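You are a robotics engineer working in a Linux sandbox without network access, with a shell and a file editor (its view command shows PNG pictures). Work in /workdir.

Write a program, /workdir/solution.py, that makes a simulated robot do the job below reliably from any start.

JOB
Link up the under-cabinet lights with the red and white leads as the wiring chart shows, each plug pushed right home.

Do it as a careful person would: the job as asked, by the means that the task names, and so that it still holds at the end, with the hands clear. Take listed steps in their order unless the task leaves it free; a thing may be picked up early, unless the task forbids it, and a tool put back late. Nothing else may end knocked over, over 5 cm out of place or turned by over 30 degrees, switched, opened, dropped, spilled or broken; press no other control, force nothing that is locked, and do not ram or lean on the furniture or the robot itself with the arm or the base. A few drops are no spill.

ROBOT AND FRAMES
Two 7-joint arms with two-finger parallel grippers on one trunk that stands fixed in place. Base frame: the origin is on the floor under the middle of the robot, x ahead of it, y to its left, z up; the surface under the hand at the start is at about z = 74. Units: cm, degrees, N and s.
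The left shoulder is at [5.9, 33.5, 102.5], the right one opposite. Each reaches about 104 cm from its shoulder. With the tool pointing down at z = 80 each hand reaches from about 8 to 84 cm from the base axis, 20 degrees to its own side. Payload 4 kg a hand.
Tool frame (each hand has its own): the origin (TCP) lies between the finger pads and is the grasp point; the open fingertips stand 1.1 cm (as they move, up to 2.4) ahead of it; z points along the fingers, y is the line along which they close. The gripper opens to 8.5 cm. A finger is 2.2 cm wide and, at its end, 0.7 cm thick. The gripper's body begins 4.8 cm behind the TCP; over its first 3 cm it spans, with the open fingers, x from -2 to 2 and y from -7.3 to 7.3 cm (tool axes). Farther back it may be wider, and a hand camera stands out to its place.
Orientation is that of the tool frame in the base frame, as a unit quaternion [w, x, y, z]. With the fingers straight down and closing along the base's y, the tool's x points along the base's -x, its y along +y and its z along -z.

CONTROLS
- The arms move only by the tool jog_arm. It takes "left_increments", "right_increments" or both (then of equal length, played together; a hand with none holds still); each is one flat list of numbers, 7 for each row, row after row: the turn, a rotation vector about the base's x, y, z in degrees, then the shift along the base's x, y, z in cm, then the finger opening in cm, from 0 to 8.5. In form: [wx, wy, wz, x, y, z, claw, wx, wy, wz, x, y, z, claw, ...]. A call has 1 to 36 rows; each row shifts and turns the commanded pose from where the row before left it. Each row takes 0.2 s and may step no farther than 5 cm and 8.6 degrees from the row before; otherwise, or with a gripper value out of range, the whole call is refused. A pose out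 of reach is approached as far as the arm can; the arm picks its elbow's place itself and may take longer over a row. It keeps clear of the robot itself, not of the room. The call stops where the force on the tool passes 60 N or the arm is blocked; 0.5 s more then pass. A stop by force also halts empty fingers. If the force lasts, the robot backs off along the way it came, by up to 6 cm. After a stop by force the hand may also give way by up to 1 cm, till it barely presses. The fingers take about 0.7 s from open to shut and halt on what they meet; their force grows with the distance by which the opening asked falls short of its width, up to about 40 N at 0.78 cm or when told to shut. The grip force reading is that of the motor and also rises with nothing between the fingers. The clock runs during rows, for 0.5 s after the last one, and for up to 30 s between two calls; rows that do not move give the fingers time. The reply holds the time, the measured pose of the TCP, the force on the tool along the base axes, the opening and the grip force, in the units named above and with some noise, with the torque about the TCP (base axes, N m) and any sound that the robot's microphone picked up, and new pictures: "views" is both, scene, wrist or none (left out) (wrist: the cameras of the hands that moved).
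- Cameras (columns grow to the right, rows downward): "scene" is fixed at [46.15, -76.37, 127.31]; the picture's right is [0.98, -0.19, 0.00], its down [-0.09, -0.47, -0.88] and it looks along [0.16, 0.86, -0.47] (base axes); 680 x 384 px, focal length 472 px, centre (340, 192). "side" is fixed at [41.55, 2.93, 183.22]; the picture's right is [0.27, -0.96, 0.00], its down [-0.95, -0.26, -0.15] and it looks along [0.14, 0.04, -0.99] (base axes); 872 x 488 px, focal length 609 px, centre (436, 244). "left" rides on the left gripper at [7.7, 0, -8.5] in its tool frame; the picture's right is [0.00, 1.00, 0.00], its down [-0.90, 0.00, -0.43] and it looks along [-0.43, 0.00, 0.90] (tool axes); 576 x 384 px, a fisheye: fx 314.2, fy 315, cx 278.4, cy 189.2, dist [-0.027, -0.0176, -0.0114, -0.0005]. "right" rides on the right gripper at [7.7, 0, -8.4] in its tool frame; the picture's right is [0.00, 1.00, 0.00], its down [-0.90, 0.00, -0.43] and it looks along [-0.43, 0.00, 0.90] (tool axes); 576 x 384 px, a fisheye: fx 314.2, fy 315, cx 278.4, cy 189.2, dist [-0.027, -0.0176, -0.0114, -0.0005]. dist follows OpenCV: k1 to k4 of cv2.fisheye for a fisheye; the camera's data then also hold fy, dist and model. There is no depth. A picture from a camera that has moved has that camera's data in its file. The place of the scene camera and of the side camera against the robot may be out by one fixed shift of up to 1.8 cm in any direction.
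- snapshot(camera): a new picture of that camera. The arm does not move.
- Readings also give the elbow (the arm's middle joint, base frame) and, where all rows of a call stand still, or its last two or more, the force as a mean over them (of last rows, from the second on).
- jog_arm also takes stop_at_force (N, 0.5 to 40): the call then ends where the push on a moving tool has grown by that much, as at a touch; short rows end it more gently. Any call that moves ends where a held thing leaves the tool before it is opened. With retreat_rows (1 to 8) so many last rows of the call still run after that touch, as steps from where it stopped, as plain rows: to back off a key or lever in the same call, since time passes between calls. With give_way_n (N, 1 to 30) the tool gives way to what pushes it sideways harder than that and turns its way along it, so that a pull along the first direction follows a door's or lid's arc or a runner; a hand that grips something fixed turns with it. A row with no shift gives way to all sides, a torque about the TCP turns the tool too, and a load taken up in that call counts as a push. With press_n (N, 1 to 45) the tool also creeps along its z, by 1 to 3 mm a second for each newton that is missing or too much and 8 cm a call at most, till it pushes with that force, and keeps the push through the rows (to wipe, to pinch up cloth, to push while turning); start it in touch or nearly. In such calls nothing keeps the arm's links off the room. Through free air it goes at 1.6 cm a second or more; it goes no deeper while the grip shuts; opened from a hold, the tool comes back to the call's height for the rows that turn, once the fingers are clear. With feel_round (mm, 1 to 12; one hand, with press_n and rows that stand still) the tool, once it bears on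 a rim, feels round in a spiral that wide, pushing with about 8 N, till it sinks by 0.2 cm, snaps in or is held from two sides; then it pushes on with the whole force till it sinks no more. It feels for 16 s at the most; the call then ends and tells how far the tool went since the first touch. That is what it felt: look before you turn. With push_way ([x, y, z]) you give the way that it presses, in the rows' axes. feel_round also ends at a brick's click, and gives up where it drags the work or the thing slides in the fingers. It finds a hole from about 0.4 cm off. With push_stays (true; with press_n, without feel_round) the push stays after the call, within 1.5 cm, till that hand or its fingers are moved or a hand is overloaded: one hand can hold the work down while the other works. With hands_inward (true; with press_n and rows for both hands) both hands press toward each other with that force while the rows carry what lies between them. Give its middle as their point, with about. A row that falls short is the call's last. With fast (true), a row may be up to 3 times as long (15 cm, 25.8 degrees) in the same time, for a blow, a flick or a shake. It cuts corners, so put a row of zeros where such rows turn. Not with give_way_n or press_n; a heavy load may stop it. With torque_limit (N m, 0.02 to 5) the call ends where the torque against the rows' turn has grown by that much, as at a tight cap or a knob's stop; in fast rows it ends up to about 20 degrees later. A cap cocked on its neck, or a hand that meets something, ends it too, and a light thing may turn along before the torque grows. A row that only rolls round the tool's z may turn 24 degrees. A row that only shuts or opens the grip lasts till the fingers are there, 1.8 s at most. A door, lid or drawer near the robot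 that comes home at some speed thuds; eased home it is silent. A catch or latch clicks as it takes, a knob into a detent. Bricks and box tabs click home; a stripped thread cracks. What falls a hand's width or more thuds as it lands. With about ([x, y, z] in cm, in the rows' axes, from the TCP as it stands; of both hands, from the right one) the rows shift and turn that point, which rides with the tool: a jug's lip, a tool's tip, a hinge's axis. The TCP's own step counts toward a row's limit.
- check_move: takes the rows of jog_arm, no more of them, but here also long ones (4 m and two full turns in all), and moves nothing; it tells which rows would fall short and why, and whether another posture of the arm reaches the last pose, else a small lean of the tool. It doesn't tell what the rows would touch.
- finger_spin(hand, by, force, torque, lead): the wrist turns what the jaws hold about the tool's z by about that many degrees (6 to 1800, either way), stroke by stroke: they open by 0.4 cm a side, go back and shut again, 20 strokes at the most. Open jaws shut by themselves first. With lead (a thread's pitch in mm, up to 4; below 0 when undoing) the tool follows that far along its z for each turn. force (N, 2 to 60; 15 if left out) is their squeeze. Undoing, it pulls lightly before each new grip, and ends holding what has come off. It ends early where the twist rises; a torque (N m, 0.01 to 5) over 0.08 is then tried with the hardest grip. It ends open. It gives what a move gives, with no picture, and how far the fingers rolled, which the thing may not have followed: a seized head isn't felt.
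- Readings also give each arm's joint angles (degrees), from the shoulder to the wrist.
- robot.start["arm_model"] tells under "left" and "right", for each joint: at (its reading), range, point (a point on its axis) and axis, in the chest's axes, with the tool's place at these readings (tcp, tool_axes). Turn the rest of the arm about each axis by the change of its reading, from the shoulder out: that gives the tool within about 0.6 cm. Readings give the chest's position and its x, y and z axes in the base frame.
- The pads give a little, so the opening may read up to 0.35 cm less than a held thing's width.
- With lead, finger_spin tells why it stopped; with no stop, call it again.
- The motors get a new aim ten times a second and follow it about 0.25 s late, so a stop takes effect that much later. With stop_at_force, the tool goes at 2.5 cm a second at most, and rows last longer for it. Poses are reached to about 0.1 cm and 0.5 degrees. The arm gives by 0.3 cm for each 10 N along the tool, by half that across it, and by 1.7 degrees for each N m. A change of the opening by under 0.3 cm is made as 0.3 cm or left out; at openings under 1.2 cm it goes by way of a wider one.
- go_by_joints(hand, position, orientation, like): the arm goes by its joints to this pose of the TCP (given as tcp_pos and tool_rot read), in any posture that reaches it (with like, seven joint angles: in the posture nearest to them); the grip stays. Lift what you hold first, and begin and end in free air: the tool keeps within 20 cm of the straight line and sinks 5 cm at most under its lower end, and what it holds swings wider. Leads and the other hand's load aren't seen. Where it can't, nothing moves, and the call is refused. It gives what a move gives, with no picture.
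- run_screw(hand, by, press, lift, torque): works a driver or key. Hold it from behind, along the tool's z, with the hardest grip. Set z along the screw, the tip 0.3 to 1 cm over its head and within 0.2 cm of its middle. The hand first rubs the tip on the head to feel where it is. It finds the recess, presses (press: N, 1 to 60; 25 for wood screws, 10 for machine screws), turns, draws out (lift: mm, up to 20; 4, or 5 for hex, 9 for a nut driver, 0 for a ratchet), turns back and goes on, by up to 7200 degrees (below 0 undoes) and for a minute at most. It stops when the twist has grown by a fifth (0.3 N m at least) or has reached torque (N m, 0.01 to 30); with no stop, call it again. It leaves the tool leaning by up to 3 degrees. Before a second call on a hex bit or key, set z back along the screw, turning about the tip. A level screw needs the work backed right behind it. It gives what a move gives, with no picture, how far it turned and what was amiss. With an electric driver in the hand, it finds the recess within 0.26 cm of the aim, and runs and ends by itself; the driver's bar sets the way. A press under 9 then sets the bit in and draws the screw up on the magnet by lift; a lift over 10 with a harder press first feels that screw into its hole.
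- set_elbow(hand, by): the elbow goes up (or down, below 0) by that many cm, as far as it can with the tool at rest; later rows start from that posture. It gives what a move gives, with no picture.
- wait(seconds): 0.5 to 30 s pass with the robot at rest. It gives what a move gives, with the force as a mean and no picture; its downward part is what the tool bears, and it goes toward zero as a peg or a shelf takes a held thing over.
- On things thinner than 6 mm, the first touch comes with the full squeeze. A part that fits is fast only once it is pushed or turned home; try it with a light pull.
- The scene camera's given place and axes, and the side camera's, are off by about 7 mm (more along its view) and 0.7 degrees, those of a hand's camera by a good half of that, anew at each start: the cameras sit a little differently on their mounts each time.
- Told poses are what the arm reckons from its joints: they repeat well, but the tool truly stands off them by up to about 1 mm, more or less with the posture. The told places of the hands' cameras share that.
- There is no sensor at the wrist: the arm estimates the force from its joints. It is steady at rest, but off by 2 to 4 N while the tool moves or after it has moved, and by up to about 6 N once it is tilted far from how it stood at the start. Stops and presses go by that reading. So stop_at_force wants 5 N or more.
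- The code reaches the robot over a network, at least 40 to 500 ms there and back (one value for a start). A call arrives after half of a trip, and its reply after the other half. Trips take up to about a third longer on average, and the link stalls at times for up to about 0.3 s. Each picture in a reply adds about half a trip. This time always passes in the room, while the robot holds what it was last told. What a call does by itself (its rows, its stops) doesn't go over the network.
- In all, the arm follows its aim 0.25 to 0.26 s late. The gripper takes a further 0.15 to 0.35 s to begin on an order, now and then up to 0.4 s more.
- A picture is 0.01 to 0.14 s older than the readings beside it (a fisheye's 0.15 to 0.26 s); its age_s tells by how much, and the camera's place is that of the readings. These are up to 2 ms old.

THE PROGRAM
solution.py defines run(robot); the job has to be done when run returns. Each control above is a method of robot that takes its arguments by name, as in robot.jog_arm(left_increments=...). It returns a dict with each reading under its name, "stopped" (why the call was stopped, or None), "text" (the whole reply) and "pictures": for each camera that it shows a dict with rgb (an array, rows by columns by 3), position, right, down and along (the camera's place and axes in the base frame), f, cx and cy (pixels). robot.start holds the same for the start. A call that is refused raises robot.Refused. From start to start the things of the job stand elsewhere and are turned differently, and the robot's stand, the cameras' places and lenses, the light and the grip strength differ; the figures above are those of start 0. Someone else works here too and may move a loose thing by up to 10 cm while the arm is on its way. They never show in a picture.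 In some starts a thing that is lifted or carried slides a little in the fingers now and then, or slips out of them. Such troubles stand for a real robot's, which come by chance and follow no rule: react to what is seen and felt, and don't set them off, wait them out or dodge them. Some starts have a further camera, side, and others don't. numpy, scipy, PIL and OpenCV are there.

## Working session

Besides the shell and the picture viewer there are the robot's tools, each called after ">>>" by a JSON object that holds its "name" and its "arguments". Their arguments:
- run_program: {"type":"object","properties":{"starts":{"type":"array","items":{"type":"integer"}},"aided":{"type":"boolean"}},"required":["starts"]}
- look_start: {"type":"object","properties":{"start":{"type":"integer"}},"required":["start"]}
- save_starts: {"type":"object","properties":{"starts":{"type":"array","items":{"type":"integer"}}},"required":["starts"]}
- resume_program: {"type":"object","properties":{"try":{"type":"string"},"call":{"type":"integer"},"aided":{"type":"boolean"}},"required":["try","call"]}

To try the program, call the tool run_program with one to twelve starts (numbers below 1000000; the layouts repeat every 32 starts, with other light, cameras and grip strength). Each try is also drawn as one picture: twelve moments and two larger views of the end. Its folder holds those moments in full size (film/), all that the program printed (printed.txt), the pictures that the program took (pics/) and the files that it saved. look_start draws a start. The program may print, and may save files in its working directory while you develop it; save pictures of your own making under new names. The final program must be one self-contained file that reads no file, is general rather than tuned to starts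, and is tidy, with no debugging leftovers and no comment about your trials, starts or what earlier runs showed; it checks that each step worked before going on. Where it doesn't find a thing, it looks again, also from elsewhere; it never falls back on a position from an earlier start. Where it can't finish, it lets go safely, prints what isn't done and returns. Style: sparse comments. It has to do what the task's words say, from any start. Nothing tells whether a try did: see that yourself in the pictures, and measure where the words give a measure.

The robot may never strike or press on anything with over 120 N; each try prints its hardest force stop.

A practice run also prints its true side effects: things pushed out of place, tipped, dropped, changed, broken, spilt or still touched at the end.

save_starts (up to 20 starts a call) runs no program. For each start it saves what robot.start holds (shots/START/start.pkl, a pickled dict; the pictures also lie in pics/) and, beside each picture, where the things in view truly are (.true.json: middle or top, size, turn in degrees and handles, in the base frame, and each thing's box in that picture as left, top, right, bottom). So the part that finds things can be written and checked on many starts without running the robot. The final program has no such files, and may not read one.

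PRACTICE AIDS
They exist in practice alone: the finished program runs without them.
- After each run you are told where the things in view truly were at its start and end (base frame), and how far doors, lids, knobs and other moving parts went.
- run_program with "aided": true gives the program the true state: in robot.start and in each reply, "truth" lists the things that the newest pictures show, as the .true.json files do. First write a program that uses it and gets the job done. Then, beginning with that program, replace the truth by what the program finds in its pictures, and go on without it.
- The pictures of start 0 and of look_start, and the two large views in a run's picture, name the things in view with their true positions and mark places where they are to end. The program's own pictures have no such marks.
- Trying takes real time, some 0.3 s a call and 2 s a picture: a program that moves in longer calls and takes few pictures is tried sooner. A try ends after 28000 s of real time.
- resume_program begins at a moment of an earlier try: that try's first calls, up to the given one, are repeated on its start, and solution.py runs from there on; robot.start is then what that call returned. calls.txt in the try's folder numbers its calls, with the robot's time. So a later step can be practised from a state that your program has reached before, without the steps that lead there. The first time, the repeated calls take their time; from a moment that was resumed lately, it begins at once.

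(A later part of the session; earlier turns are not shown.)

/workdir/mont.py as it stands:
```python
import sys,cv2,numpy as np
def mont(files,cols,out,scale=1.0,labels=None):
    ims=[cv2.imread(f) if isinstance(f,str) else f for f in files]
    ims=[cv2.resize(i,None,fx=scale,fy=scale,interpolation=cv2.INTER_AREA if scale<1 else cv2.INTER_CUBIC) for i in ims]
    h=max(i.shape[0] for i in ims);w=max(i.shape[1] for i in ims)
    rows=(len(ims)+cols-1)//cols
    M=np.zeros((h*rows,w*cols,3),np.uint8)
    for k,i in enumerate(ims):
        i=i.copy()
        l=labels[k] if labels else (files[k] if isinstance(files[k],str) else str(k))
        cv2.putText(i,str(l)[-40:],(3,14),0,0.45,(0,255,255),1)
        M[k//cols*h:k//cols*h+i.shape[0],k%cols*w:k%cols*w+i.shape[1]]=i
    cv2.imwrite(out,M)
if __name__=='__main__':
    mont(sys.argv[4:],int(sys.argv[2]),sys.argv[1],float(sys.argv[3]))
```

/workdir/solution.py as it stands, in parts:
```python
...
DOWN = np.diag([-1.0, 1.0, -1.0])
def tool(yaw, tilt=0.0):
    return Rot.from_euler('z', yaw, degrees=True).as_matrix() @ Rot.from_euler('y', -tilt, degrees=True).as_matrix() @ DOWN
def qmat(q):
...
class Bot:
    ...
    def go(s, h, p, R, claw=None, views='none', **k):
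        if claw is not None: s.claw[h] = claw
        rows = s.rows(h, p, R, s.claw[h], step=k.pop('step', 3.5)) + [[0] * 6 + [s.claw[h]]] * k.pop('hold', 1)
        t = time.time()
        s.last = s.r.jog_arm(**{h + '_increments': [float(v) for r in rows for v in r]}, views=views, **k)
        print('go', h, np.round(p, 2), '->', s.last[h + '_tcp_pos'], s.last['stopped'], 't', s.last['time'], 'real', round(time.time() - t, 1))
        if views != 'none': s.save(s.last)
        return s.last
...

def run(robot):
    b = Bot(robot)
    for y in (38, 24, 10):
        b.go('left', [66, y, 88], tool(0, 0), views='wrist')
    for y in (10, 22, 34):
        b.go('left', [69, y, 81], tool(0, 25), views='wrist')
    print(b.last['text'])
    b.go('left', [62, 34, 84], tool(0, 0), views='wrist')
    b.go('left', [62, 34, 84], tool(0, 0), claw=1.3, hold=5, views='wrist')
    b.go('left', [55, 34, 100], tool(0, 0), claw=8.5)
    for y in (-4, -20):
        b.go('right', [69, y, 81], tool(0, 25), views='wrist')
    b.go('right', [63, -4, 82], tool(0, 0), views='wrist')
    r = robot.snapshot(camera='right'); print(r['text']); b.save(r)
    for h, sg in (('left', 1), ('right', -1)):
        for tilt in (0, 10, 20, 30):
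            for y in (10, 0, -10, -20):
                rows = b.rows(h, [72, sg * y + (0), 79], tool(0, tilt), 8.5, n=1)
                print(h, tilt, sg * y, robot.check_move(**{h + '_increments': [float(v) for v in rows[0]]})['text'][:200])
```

View /workdir/v/a.png

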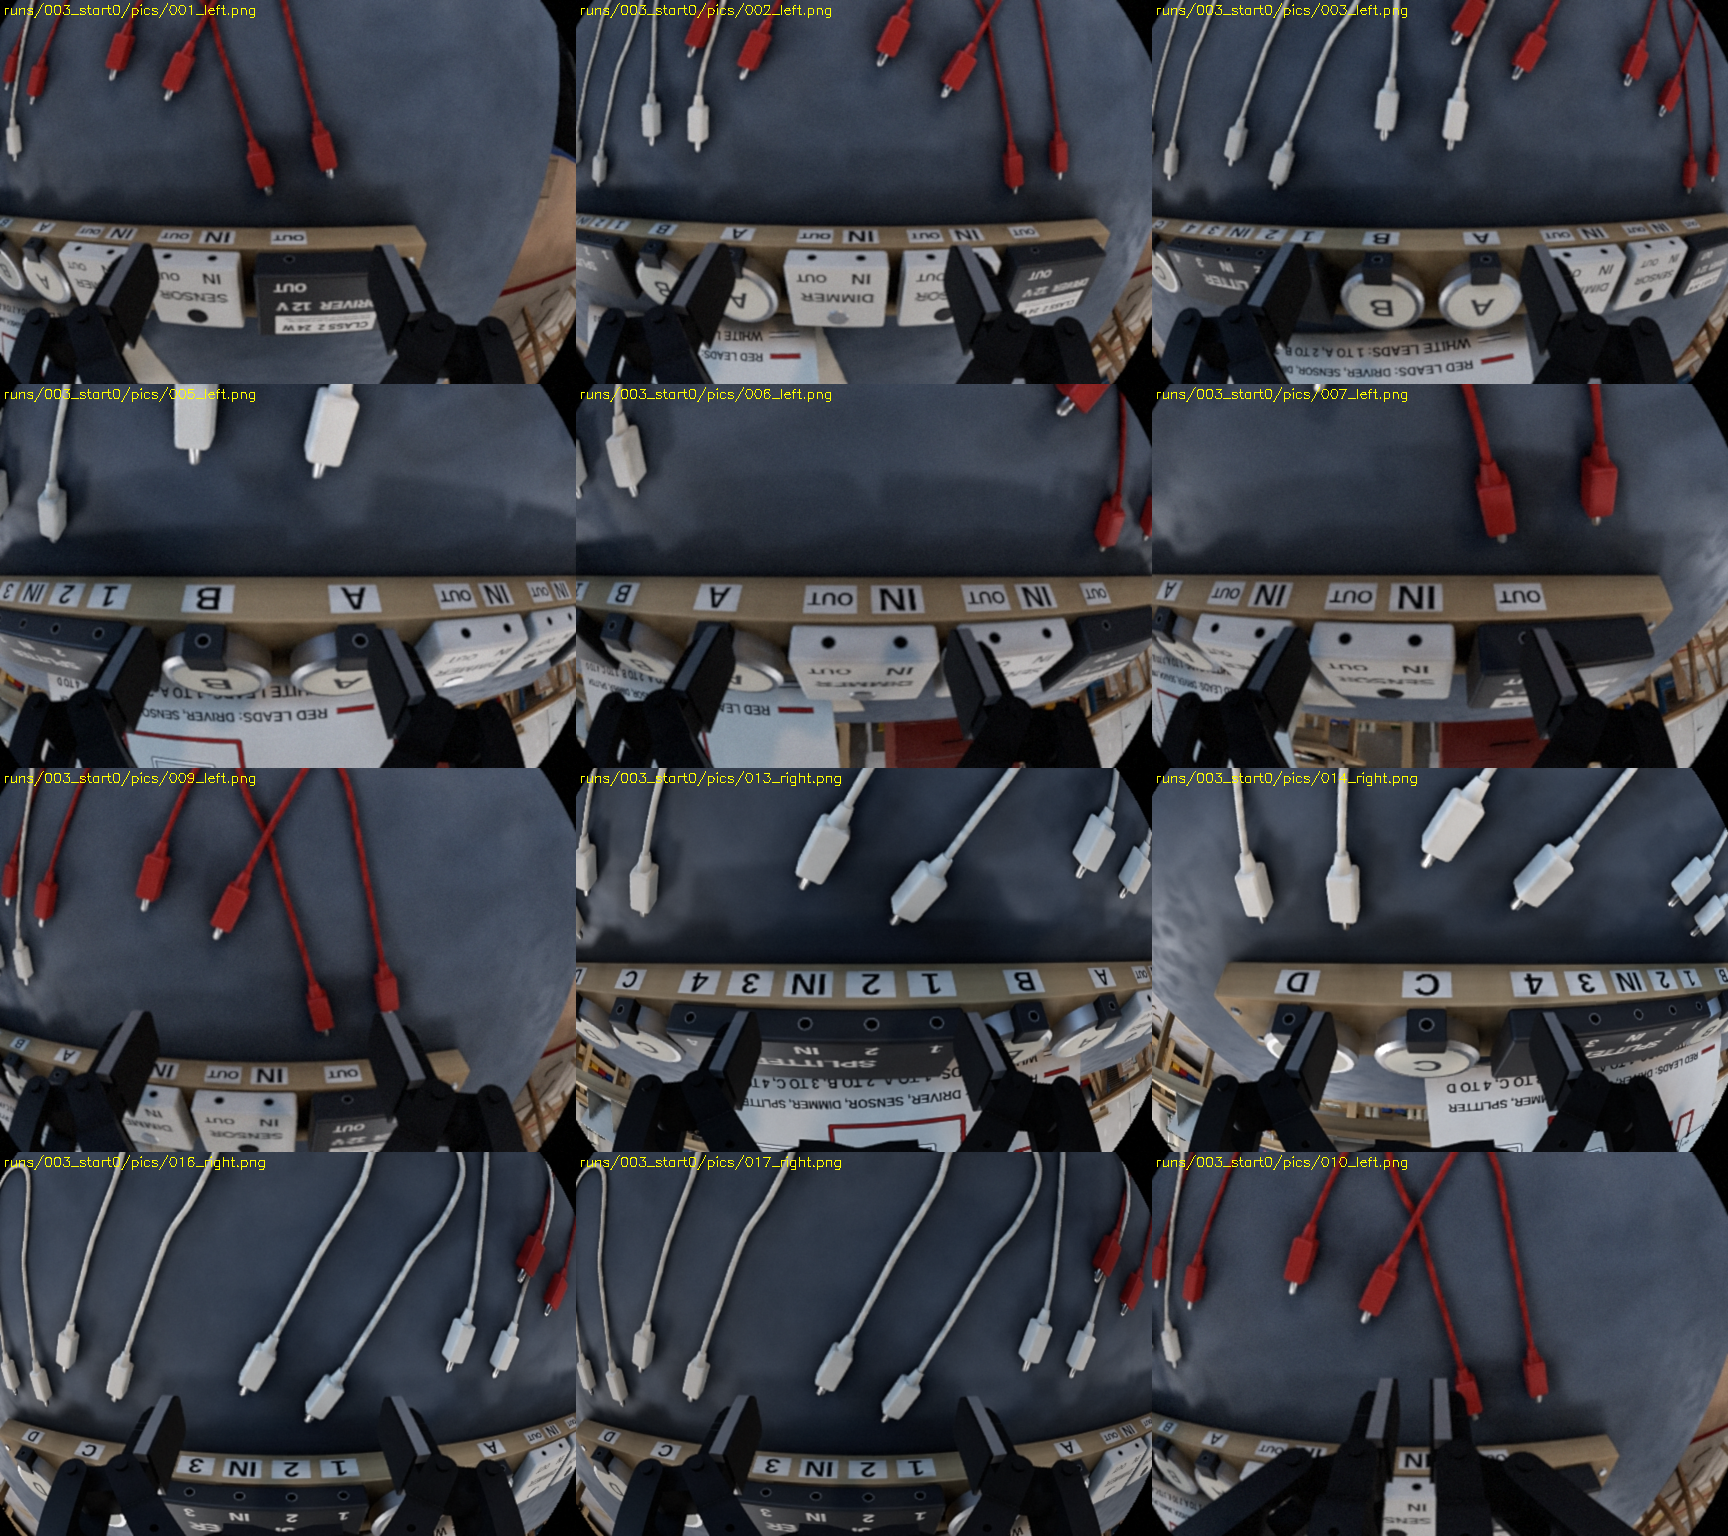

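```bash
cd /workdir
cat > cam.py <<'E'
import numpy as np, cv2, json, pickle
class Cam:
    def __init__(s,p):
        s.p=p; s.img=p.get('rgb'); s.o=np.array(p['position'],float)
        M=np.array([p['right'],p['down'],p['along']],float); u,_,v=np.linalg.svd(M); s.R=u@v
        s.f=np.array([p['f'],p.get('fy',p['f'])]); s.c=np.array([p['cx'],p['cy']]); s.k=p.get('dist') if p.get('model')=='fisheye' else None
    def td(s,t): 
        k=s.k;t2=t*t; return t*(1+t2*(k[0]+t2*(k[1]+t2*(k[2]+t2*k[3]))))
    def proj(s,P):
        q=(np.asarray(P,float)-s.o)@s.R.T
        if s.k is None: return q[...,:2]/q[...,2:]*s.f+s.c
        r=np.hypot(q[...,0],q[...,1])+1e-9; t=np.arctan2(r,q[...,2])
        return q[...,:2]*(s.td(np.minimum(t,1.25))/r)[...,None]*s.f+s.c
    def ray(s,uv):
        a=(np.asarray(uv,float)-s.c)/s.f
        if s.k is None: d=np.concatenate([a,np.ones(a.shape[:-1]+(1,))],-1)
        else:
            r=np.linalg.norm(a,axis=-1)+1e-9; ts=np.linspace(0,1.25,2000); t=np.interp(r,s.td(ts),ts)
            d=np.concatenate([a*(np.sin(t)/r)[...,None],np.cos(t)[...,None]],-1)
        d=d@s.R; return d/np.linalg.norm(d,axis=-1,keepdims=True)
    def ortho(s,o,u,v,nu,nv):
        P=np.array(o)+np.arange(nu)[None,:,None]*np.array(u)+np.arange(nv)[:,None,None]*np.array(v)
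        m=s.proj(P).astype(np.float32); return cv2.remap(s.img,m[...,0],m[...,1],cv2.INTER_CUBIC)
def load(f):
    p=json.load(open(f[:-4]+'.json')); p['rgb']=cv2.imread(f)[...,::-1].copy(); return Cam(p)
def tri(obs):
    A=np.zeros((3,3));b=np.zeros(3)
    for c,uv in obs:
        d=c.ray(uv);M=np.eye(3)-np.outer(d,d);A+=M;b+=M@c.o
    P=np.linalg.solve(A,b); return P,[np.round(c.proj(P)-uv,1) for c,uv in obs]
E
python3 -c "
from cam import *
from mont import mont
L=lambda n:load(f'runs/003_start0/pics/{n}.png')
a,b,c,d,e,f,g=[L(n) for n in '001_left 002_left 003_left 005_left 006_left 007_left 009_left'.split()]
print(tri([(b,(858-576,257)),(e,(900-576,642-384))]))
print(tri([(c,(1377-1152,259)),(d,(202,640-384))]))
print(tri([(a,(289,259)),(g,(347,1099-768))]))
h,i,j=[L(n) for n in '013_right 014_right 016_right'.split()]
print(tri([(h,(871-576,1023-768)),(j,(293,1496-1152))]))
print(tri([(h,(635-576,1015-768)),(i,(1426-1152,1024-768))]))
ims=[cc.ortho([74.4,cc.o[1]+16,80],[0,-0.025,0],[0,0,-0.025],1280,260)[...,::-1] for cc in (f,e,d,h,i)]
mont(ims,1,'v/a.png')
"
```

```text
(array([72.4608654 , 24.26136381, 78.33108346]), [array([ 1.1, -0.3]), array([-1.6,  0.5])])
(array([72.85563117,  6.00428159, 78.08770732]), [array([-1.7, -0.4]), array([2.5, 0.4])])
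(array([72.84529195, 38.86548264, 77.98176803]), [array([ 1.2, -0.9]), array([-1.2,  0.9])])
(array([71.30114817, -3.22834386, 78.80251155]), [array([ 0.9, -0.1]), array([-0.7,  0.1])])
(array([ 75.30569556, -20.27716375,  76.89206626]), [array([ 0. , -1.4]), array([0. , 1.7])])
```

View /workdir/v/a.png

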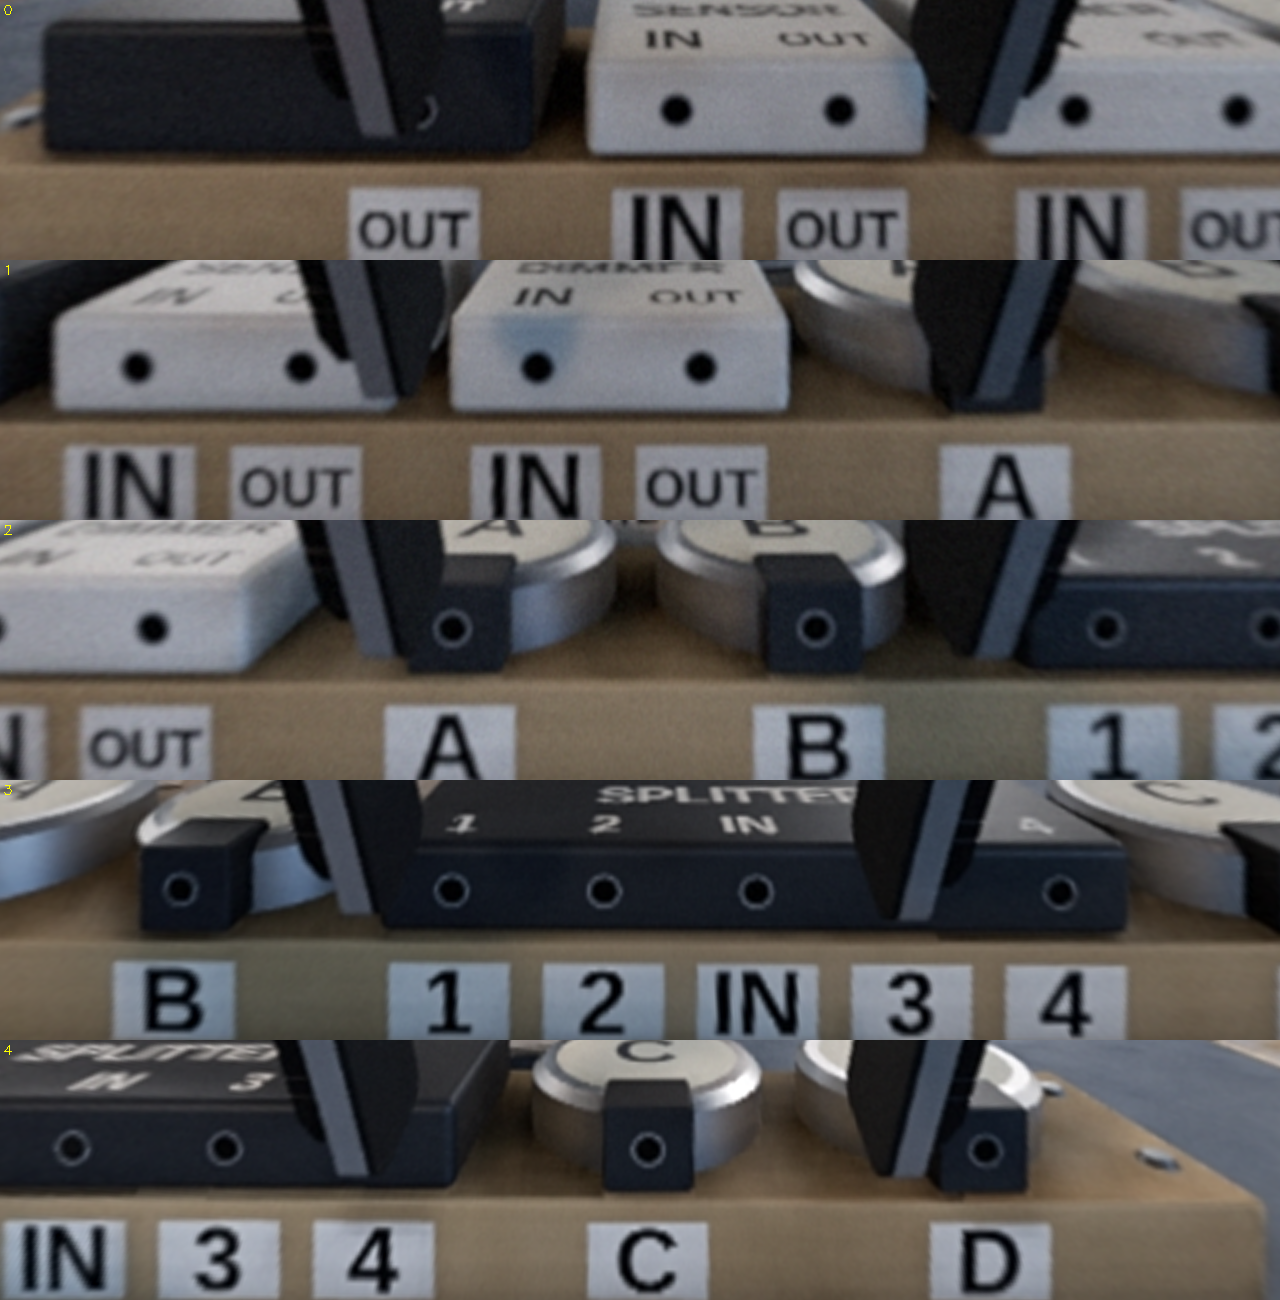

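```bash
cd /workdir && python3 - <<'E'
s=open('solution.py').read()
s=s[:s.index('def run(robot)')]
s=s.replace("def tool(yaw, tilt=0.0):\n    return Rot.from_euler('z', yaw, degrees=True).as_matrix() @","def tool(yaw, tilt=0.0, roll=0.0):\n    return Rot.from_euler('z', yaw, degrees=True).as_matrix() @ Rot.from_euler('x', roll, degrees=True).as_matrix() @")
open('base0.py','w').write(s)
s+='''
def run(robot):
    b = Bot(robot)
    for h, sg, ys in (('left', 1, (36, 22, 8)), ('right', -1, (4, -8, -22))):
        b.go(h, [55, sg * 22, 96], tool(0, 0), views='wrist', hold=2)
        for y in ys:
            for x, dy, z, yaw, tilt, roll in ((66, 0, 82, 0, 15, 0), (64, 0, 85, 30, 15, 0), (64, 0, 85, -20, 15, 0), (69, 0, 86, 0, -5, 0), (63, 0, 85, 0, 30, 0), (64, -3, 86, 0, 15, 20), (64, 3, 86, 0, 15, -20)):
                b.go(h, [x, y + dy, z], tool(yaw, tilt, roll), views='wrist', hold=2)
        b.go(h, [50, sg * 40, 95], tool(0, 0))
'''
open('solution.py','w').write(s)
E
```

```text
(no output)
```

>>> {"name": "run_program", "arguments": {"starts": [0,5,22]}}

```text
start 0: the program ran to its end; ended at 104 s after 46 calls; force stops 0; side effects: none; picture: runs/004_start0/film.png
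truly, at the start (base frame, cm): link lead middle [55.8, 36.6, 74.2]; barrel plug middle [65.6, 42.0, 74.6], turned -73.0 degrees; barrel plug middle [66.9, 37.4, 74.6], turned -73.0 degrees; link lead middle [48.8, 34.3, 74.4]; barrel plug middle [59.6, 31.7, 74.7], turned -118.0 degrees; barrel plug middle [57.5, 27.1, 74.6], turned -113.0 degrees; link lead middle [47.3, 20.5, 74.2]; barrel plug middle [58.1, 17.6, 74.6], turned -118.0 degrees; barrel plug middle [55.9, 13.3, 74.6], turned -118.0 degrees; link lead middle [52.2, 12.1, 74.3]; barrel plug middle [63.2, 12.5, 74.6], turned -99.0 degrees; barrel plug middle [62.5, 7.7, 74.6], turned -99.0 degrees; link lead middle [55.7, 1.9, 74.2]; barrel plug middle [66.5, -1.2, 74.6], turned -118.0 degrees; barrel plug middle [64.3, -5.4, 74.6], turned -118.0 degrees; link lead middle [54.6, -12.1, 74.2]
truly, at the end (base frame, cm): link lead middle [55.8, 36.6, 74.2]; barrel plug middle [65.6, 42.0, 74.6], turned -73.0 degrees; barrel plug middle [66.9, 37.4, 74.6], turned -73.0 degrees; link lead middle [48.8, 34.3, 74.4]; barrel plug middle [59.6, 31.7, 74.7], turned -118.0 degrees; barrel plug middle [57.5, 27.1, 74.6], turned -113.0 degrees; link lead middle [47.3, 20.5, 74.2]; barrel plug middle [58.1, 17.6, 74.6], turned -118.0 degrees; barrel plug middle [55.9, 13.3, 74.6], turned -118.0 degrees; link lead middle [52.2, 12.1, 74.3]; barrel plug middle [63.2, 12.5, 74.6], turned -99.0 degrees; barrel plug middle [62.5, 7.7, 74.6], turned -99.0 degrees; link lead middle [55.7, 1.9, 74.2]; barrel plug middle [66.5, -1.2, 74.6], turned -118.0 degrees; barrel plug middle [64.3, -5.4, 74.6], turned -118.0 degrees; link lead middle [54.6, -12.1, 74.2]
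 82] -> [66.0, 21.99, 82.02] None t 20.0 real 1.9
go left [64 22 85] -> [64.01, 22.01, 84.98] None t 22.1 real 1.8
go left [64 22 85] -> [63.96, 22.05, 85.02] None t 24.7 real 2.2
go left [69 22 86] -> [69.05, 21.96, 85.98] None t 26.8 real 1.9
go left [63 22 85] -> [62.95, 21.97, 85.04] None t 29.2 real 2.0
go left [64 19 86] -> [64.04, 19.01, 85.9] None t 31.1 real 1.7
go left [64 25 86] -> [63.97, 25.07, 86.07] None t 33.4 real 1.9
go left [66  8 82] -> [65.95, 7.92, 81.97] None t 35.7 real 2.0
go left [64  8 85] -> [64.05, 8.08, 85.07] None t 37.7 real 1.8
go left [64  8 85] -> [64.01, 8.01, 84.99] None t 40.4 real 2.0
go left [69  8 86] -> [68.95, 8.02, 85.95] None t 42.5 real 1.8
go left [63  8 85] -> [63.0, 7.97, 85.05] None t 44.9 real 2.0
go left [64  5 86] -> [64.03, 4.99, 85.91] None t 46.8 real 1.7
go left [64 11 86] -> [63.96, 11.0, 86.08] None t 49.0 real 1.9
go left [50 40 95] -> [49.93, 39.99, 94.98] None t 51.9 real 1.6
go right [ 55 -22  96] -> [54.96, -22.04, 95.99] None t 54.1 real 1.9
go right [66  4 82] -> [65.96, 3.96, 82.0] None t 57.2 real 2.3
go right [64  4 85] -> [64.06, 4.05, 85.07] None t 59.3 real 1.8
go right [64  4 85] -> [63.98, 3.9, 84.94] None t 61.9 real 2.1
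go right [69  4 86] -> [67.65, 3.97, 85.76] None t 63.7 real 1.7
go right [63  4 85] -> [62.98, 3.99, 84.95] None t 66.3 real 2.1
go right [64  1 86] -> [64.08, 1.02, 86.01] None t 68.2 real 1.6
go right [64  7 86] -> [63.95, 7.05, 85.97] None t 70.6 real 1.9
go right [66 -8 82] -> [65.99, -8.04, 82.05] None t 72.8 real 1.8
go right [64 -8 85] -> [64.08, -7.98, 85.01] None t 74.8 real 1.7
go right [64 -8 85] -> [63.9, -7.98, 84.95] None t 77.5 real 2.0
go right [69 -8 86] -> [69.09, -7.97, 85.99] None t 79.5 real 1.8
go right [63 -8 85] -> [62.92, -8.03, 85.09] None t 81.9 real 1.9
go right [ 64 -11  86] -> [64.09, -11.04, 85.96] None t 83.8 real 1.6
go right [64 -5 86] -> [63.86, -4.91, 86.04] None t 86.1 real 1.9
go right [ 66 -22  82] -> [66.09, -22.03, 82.05] None t 88.3 real 1.9
go right [ 64 -22  85] -> [63.98, -22.0, 84.97] None t 90.4 real 1.7
go right [ 64 -22  85] -> [64.02, -21.97, 84.98] None t 93.1 real 2.0
go right [ 69 -22  86] -> [68.99, -21.99, 85.94] None t 95.2 real 1.7
go right [ 63 -22  85] -> [62.95, -22.02, 85.02] None t 97.6 real 2.0
go right [ 64 -25  86] -> [63.99, -25.05, 85.97] None t 99.6 real 1.8
go right [ 64 -19  86] -> [64.05, -18.99, 86.03] None t 101.9 real 1.9
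go right [ 50 -40  95] -> [49.92, -39.99, 95.02] None t 104.3 real 1.3

start 5: the program ran to its end; ended at 121 s after 46 calls; force stops 0; side effects: none; picture: runs/004_start5/film.png
truly, at the start (base frame, cm): link lead middle [53.1, 32.8, 74.4]; barrel plug middle [63.1, 39.2, 74.6], turned -68.0 degrees; barrel plug middle [63.7, 33.4, 74.6], turned -67.0 degrees; link lead middle [52.3, 30.8, 74.4]; barrel plug middle [63.6, 29.3, 74.7], turned -105.0 degrees; barrel plug middle [61.5, 24.9, 74.6], turned -115.0 degrees; link lead middle [47.1, 11.8, 74.2]; barrel plug middle [58.1, 13.8, 74.6], turned -92.0 degrees; barrel plug middle [57.9, 9.0, 74.6], turned -92.0 degrees; link lead middle [52.1, -4.9, 74.2]; barrel plug middle [60.8, 2.1, 74.6], turned -64.0 degrees; barrel plug middle [62.9, -2.2, 74.6], turned -64.0 degrees; link lead middle [56.4, -14.0, 74.4]; barrel plug middle [65.8, -8.3, 74.6], turned -79.0 degrees; barrel plug middle [67.7, -13.0, 74.6], turned -70.0 degrees; link lead middle [53.7, -16.8, 74.5]
truly, at the end (base frame, cm): link lead middle [53.1, 32.8, 74.4]; barrel plug middle [63.1, 39.2, 74.6], turned -68.0 degrees; barrel plug middle [63.7, 33.4, 74.6], turned -67.0 degrees; link lead middle [52.3, 30.8, 74.4]; barrel plug middle [63.6, 29.3, 74.7], turned -105.0 degrees; barrel plug middle [61.5, 24.9, 74.6], turned -115.0 degrees; link lead middle [47.1, 11.8, 74.2]; barrel plug middle [58.1, 13.8, 74.6], turned -92.0 degrees; barrel plug middle [57.9, 9.0, 74.6], turned -92.0 degrees; link lead middle [52.1, -4.9, 74.2]; barrel plug middle [60.8, 2.1, 74.6], turned -64.0 degrees; barrel plug middle [62.9, -2.2, 74.6], turned -64.0 degrees; link lead middle [56.4, -14.0, 74.4]; barrel plug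 middle [65.8, -8.3, 74.6], turned -79.0 degrees; barrel plug middle [67.7, -13.0, 74.6], turned -70.0 degrees; link lead middle [53.7, -16.8, 74.5]
22 82] -> [65.99, 21.94, 82.04] None t 23.1 real 2.1
go left [64 22 85] -> [64.02, 21.99, 84.98] None t 25.8 real 2.2
go left [64 22 85] -> [64.0, 21.99, 84.9] None t 28.8 real 2.5
go left [69 22 86] -> [69.08, 22.0, 86.02] None t 31.0 real 2.0
go left [63 22 85] -> [62.95, 22.06, 85.01] None t 33.8 real 2.1
go left [64 19 86] -> [64.02, 18.96, 85.95] None t 36.0 real 2.0
go left [64 25 86] -> [64.06, 25.04, 86.04] None t 38.7 real 2.1
go left [66  8 82] -> [65.9, 8.01, 82.04] None t 41.4 real 2.0
go left [64  8 85] -> [63.99, 8.02, 85.01] None t 43.8 real 2.2
go left [64  8 85] -> [64.0, 7.99, 84.97] None t 46.9 real 2.3
go left [69  8 86] -> [69.04, 7.98, 85.99] None t 49.3 real 1.9
go left [63  8 85] -> [63.01, 8.0, 85.01] None t 52.1 real 2.2
go left [64  5 86] -> [63.96, 5.02, 86.07] None t 54.3 real 1.8
go left [64 11 86] -> [64.04, 11.0, 86.02] None t 56.9 real 2.0
go left [50 40 95] -> [50.05, 40.01, 94.97] None t 60.1 real 1.7
go right [ 55 -22  96] -> [55.04, -21.99, 95.99] None t 62.0 real 1.8
go right [66  4 82] -> [65.96, 3.99, 82.06] None t 65.2 real 2.4
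go right [64  4 85] -> [63.99, 4.0, 85.0] None t 67.7 real 2.0
go right [64  4 85] -> [64.03, 3.99, 85.04] None t 70.8 real 2.2
go right [69  4 86] -> [67.67, 4.0, 85.73] None t 73.0 real 2.0
go right [63  4 85] -> [63.05, 3.88, 85.0] None t 75.9 real 2.3
go right [64  1 86] -> [64.01, 1.04, 85.98] None t 78.2 real 1.9
go right [64  7 86] -> [63.96, 7.0, 85.93] None t 80.9 real 2.1
go right [66 -8 82] -> [66.01, -7.97, 82.01] None t 83.4 real 2.3
go right [64 -8 85] -> [64.02, -8.05, 84.99] None t 85.8 real 2.0
go right [64 -8 85] -> [64.01, -7.9, 84.98] None t 88.9 real 2.2
go right [69 -8 86] -> [68.98, -8.02, 85.98] None t 91.3 real 1.9
go right [63 -8 85] -> [63.03, -8.06, 85.04] None t 94.2 real 2.1
go right [ 64 -11  86] -> [63.98, -10.94, 85.98] None t 96.5 real 2.0
go right [64 -5 86] -> [63.96, -5.04, 86.01] None t 99.2 real 2.1
go right [ 66 -22  82] -> [66.0, -21.97, 82.02] None t 101.8 real 2.2
go right [ 64 -22  85] -> [63.97, -22.04, 85.0] None t 104.3 real 2.2
go right [ 64 -22  85] -> [64.06, -22.02, 85.05] None t 107.3 real 2.3
go right [ 69 -22  86] -> [68.98, -22.07, 85.91] None t 109.7 real 1.9
go right [ 63 -22  85] -> [62.94, -21.98, 85.09] None t 112.6 real 2.1
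go right [ 64 -25  86] -> [64.04, -24.97, 85.92] None t 114.9 real 1.8
go right [ 64 -19  86] -> [64.0, -19.05, 85.98] None t 117.5 real 2.0
go right [ 50 -40  95] -> [49.94, -40.08, 95.05] None t 120.3 real 1.6

start 22: the program ran to its end; ended at 117 s after 46 calls; force stops 0; side effects: none; picture: runs/004_start22/film.png
truly, at the start (base frame, cm): link lead middle [52.7, 49.5, 74.2]; barrel plug middle [63.7, 47.1, 74.6], turned -115.0 degrees; barrel plug middle [61.7, 42.7, 74.6], turned -115.0 degrees; link lead middle [48.8, 33.9, 74.2]; barrel plug middle [59.8, 36.0, 74.6], turned -91.0 degrees; barrel plug middle [59.6, 31.2, 74.6], turned -91.0 degrees; link lead middle [54.7, 28.5, 74.2]; barrel plug middle [66.3, 28.5, 74.6], turned -116.0 degrees; barrel plug middle [64.2, 24.2, 74.6], turned -116.0 degrees; link lead middle [53.4, 13.0, 74.2]; barrel plug middle [64.5, 12.2, 74.6], turned -106.0 degrees; barrel plug middle [63.2, 7.6, 74.6], turned -106.0 degrees; link lead middle [51.5, -2.2, 74.2]; barrel plug middle [61.7, 2.9, 74.6], turned -73.0 degrees; barrel plug middle [62.5, -1.5, 74.6], turned -77.0 degrees; link lead middle [52.5, -7.9, 74.4]
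truly, at the end (base frame, cm): link lead middle [52.7, 49.5, 74.2]; barrel plug middle [63.7, 47.1, 74.6], turned -115.0 degrees; barrel plug middle [61.7, 42.7, 74.6], turned -115.0 degrees; link lead middle [48.8, 33.9, 74.2]; barrel plug middle [59.8, 36.0, 74.6], turned -91.0 degrees; barrel plug middle [59.6, 31.2, 74.6], turned -91.0 degrees; link lead middle [54.7, 28.5, 74.2]; barrel plug middle [66.3, 28.5, 74.6], turned -116.0 degrees; barrel plug middle [64.2, 24.2, 74.6], turned -116.0 degrees; link lead middle [53.4, 13.0, 74.2]; barrel plug middle [64.5, 12.2, 74.6], turned -106.0 degrees; barrel plug middle [63.2, 7.6, 74.6], turned -106.0 degrees; link lead middle [51.5, -2.2, 74.2]; barrel plug middle [61.7, 2.9, 74.6], turned -73.0 degrees; barrel plug middle [62.5, -1.5, 74.6], turned -77.0 degrees; link lead middle [52.5, -7.9, 74.4]
22 82] -> [66.0, 21.9, 82.01] None t 22.8 real 2.2
go left [64 22 85] -> [64.0, 22.0, 84.98] None t 25.6 real 2.4
go left [64 22 85] -> [63.97, 22.06, 85.06] None t 28.5 real 2.3
go left [69 22 86] -> [69.05, 21.95, 85.93] None t 30.9 real 2.1
go left [63 22 85] -> [62.98, 22.02, 85.01] None t 33.3 real 2.0
go left [64 19 86] -> [64.06, 19.01, 86.02] None t 35.5 real 1.9
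go left [64 25 86] -> [64.01, 24.98, 86.07] None t 38.0 real 2.1
go left [66  8 82] -> [65.97, 8.02, 81.9] None t 40.5 real 2.0
go left [64  8 85] -> [65.07, 8.01, 83.2] None t 42.1 real 1.5
go left [64  8 85] -> [64.04, 7.96, 85.01] None t 44.4 real 1.8
go left [69  8 86] -> [68.16, 8.11, 85.8] None t 46.3 real 1.7
go left [63  8 85] -> [63.04, 7.96, 85.03] None t 48.7 real 1.9
go left [64  5 86] -> [63.53, 6.46, 85.56] None t 51.8 real 2.3
go left [64 11 86] -> [64.01, 11.08, 85.97] None t 54.1 real 1.9
go left [50 40 95] -> [49.97, 39.97, 95.02] None t 57.2 real 1.7
go right [ 55 -22  96] -> [55.04, -22.04, 95.98] None t 59.8 real 2.1
go right [66  4 82] -> [65.99, 3.99, 81.95] None t 63.1 real 2.5
go right [64  4 85] -> [63.97, 3.98, 85.07] None t 65.5 real 2.0
go right [64  4 85] -> [63.98, 4.0, 84.94] None t 68.4 real 2.1
go right [69  4 86] -> [67.74, 3.97, 85.8] None t 70.7 real 1.8
go right [63  4 85] -> [62.94, 3.98, 85.0] None t 73.7 real 2.1
go right [64  1 86] -> [64.04, 0.98, 85.94] None t 75.8 real 1.8
go right [64  7 86] -> [63.94, 7.03, 86.02] None t 79.3 real 2.5
go right [66 -8 82] -> [66.02, -8.07, 82.07] None t 81.8 real 2.1
go right [64 -8 85] -> [64.02, -8.03, 84.98] None t 84.1 real 2.0
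go right [64 -8 85] -> [64.06, -7.99, 85.0] None t 87.1 real 2.1
go right [69 -8 86] -> [69.02, -8.02, 86.01] None t 89.5 real 1.9
go right [63 -8 85] -> [62.99, -8.01, 84.99] None t 92.2 real 2.0
go right [ 64 -11  86] -> [64.02, -10.99, 86.0] None t 94.3 real 1.7
go right [64 -5 86] -> [63.98, -5.0, 85.99] None t 96.9 real 2.1
go right [ 66 -22  82] -> [66.04, -21.99, 82.05] None t 99.5 real 1.9
go right [ 64 -22  85] -> [63.98, -21.96, 84.93] None t 101.8 real 1.9
go right [ 64 -22  85] -> [63.97, -21.93, 85.1] None t 104.7 real 2.2
go right [ 69 -22  86] -> [69.04, -22.04, 85.94] None t 106.9 real 1.8
go right [ 63 -22  85] -> [62.97, -22.02, 85.06] None t 109.5 real 2.1
go right [ 64 -25  86] -> [64.08, -25.04, 85.98] None t 111.8 real 1.7
go right [ 64 -19  86] -> [64.02, -18.93, 85.99] None t 114.3 real 2.0
go right [ 50 -40  95] -> [49.93, -40.01, 95.0] None t 117.2 real 1.6
```

```bash
cd /workdir && ls runs && cat runs/004*/printed.txt | head -30; cat runs/004*/calls.txt | head -5 | cut -c1-200
```

```text
003_start0
004_start0
004_start22
004_start5
go left [55 22 96] -> [54.94, 21.95, 95.97] None t 1.8 real 1.7
go left [66 36 82] -> [66.01, 36.05, 82.03] None t 4.3 real 1.9
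go left [64 36 85] -> [64.05, 35.96, 84.96] None t 6.4 real 1.7
go left [64 36 85] -> [63.95, 36.01, 85.07] None t 9.1 real 2.1
go left [69 36 86] -> [69.01, 36.0, 85.96] None t 11.2 real 1.7
go left [63 36 85] -> [63.0, 36.01, 85.07] None t 13.6 real 1.9
go left [64 33 86] -> [63.98, 32.97, 85.89] None t 15.4 real 1.7
go left [64 39 86] -> [64.01, 39.06, 86.08] None t 17.7 real 2.0
go left [66 22 82] -> [66.0, 21.99, 82.02] None t 20.0 real 1.9
go left [64 22 85] -> [64.01, 22.01, 84.98] None t 22.1 real 1.8
go left [64 22 85] -> [63.96, 22.05, 85.02] None t 24.7 real 2.2
go left [69 22 86] -> [69.05, 21.96, 85.98] None t 26.8 real 1.9
go left [63 22 85] -> [62.95, 21.97, 85.04] None t 29.2 real 2.0
go left [64 19 86] -> [64.04, 19.01, 85.9] None t 31.1 real 1.7
go left [64 25 86] -> [63.97, 25.07, 86.07] None t 33.4 real 1.9
go left [66  8 82] -> [65.95, 7.92, 81.97] None t 35.7 real 2.0
go left [64  8 85] -> [64.05, 8.08, 85.07] None t 37.7 real 1.8
go left [64  8 85] -> [64.01, 8.01, 84.99] None t 40.4 real 2.0
go left [69  8 86] -> [68.95, 8.02, 85.95] None t 42.5 real 1.8
go left [63  8 85] -> [63.0, 7.97, 85.05] None t 44.9 real 2.0
go left [64  5 86] -> [64.03, 4.99, 85.91] None t 46.8 real 1.7
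go left [64 11 86] -> [63.96, 11.0, 86.08] None t 49.0 real 1.9
go left [50 40 95] -> [49.93, 39.99, 94.98] None t 51.9 real 1.6
go right [ 55 -22  96] -> [54.96, -22.04, 95.99] None t 54.1 real 1.9
go right [66  4 82] -> [65.96, 3.96, 82.0] None t 57.2 real 2.3
go right [64  4 85] -> [64.06, 4.05, 85.07] None t 59.3 real 1.8
go right [64  4 85] -> [63.98, 3.9, 84.94] None t 61.9 real 2.1
go right [69  4 86] -> [67.65, 3.97, 85.76] None t 63.7 real 1.7
go right [63  4 85] -> [62.98, 3.99, 84.95] None t 66.3 real 2.1
go right [64  1 86] -> [64.08, 1.02, 86.01] None t 68.2 real 1.6
1 1.8 s jog_arm
2 4.3 s jog_arm
3 6.4 s jog_arm
4 9.1 s jog_arm
5 11.2 s jog_arm
```

```bash
cd /workdir && cat > cal0.py <<'E'
from cam import *
import glob,sys
from scipy.optimize import least_squares
from scipy.spatial.transform import Rotation as Rot
from mont import mont
def qmat(q): return Rot.from_quat([q[1],q[2],q[3],q[0]]).as_matrix()
def views(run):
    V=[]
    for f in sorted(glob.glob(run+'/r*.pkl')):
        r=pickle.load(open(f,'rb'))
        for h,p in r['pictures'].items():
            c=Cam(p);c.h=h;c.o0=c.o.copy();c.R0=c.R.copy();c.r=r;V.append(c)
    return V
if __name__=='__main__':
    V=views('runs/004_start0')
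    for c in V[:4]+V[22:25]:
        R=qmat(c.r[c.h+'_tool_rot']);print(np.round(R.T@(c.o-c.r[c.h+'_tcp_pos']),3),np.round(R.T@c.R[2],4))
    ims=[c.ortho([72.9,46,79.6],[0,-0.05,0],[0,0,-0.05],1700,120)[...,::-1] for c in [V[i] for i in (1,2,3,4,8,15,23,30,37)]]
    mont(ims,1,'v/a.png')
E
python3 cal0.py
```

```text
[ 7.59  -0.024 -8.46 ] [-4.309e-01  4.000e-04  9.024e-01]
[ 7.628 -0.02  -8.412] [-0.4305  0.0016  0.9026]
[ 7.627 -0.087 -8.417] [-0.4292  0.0012  0.9032]
[ 7.617  0.02  -8.401] [-4.305e-01 -7.000e-04  9.026e-01]
[ 7.59   0.015 -8.47 ] [-4.299e-01 -9.000e-04  9.029e-01]
[ 7.598 -0.067 -8.453] [-4.288e-01  2.000e-04  9.034e-01]
[ 7.652 -0.038 -8.479] [-0.4291  0.001   0.9033]
```

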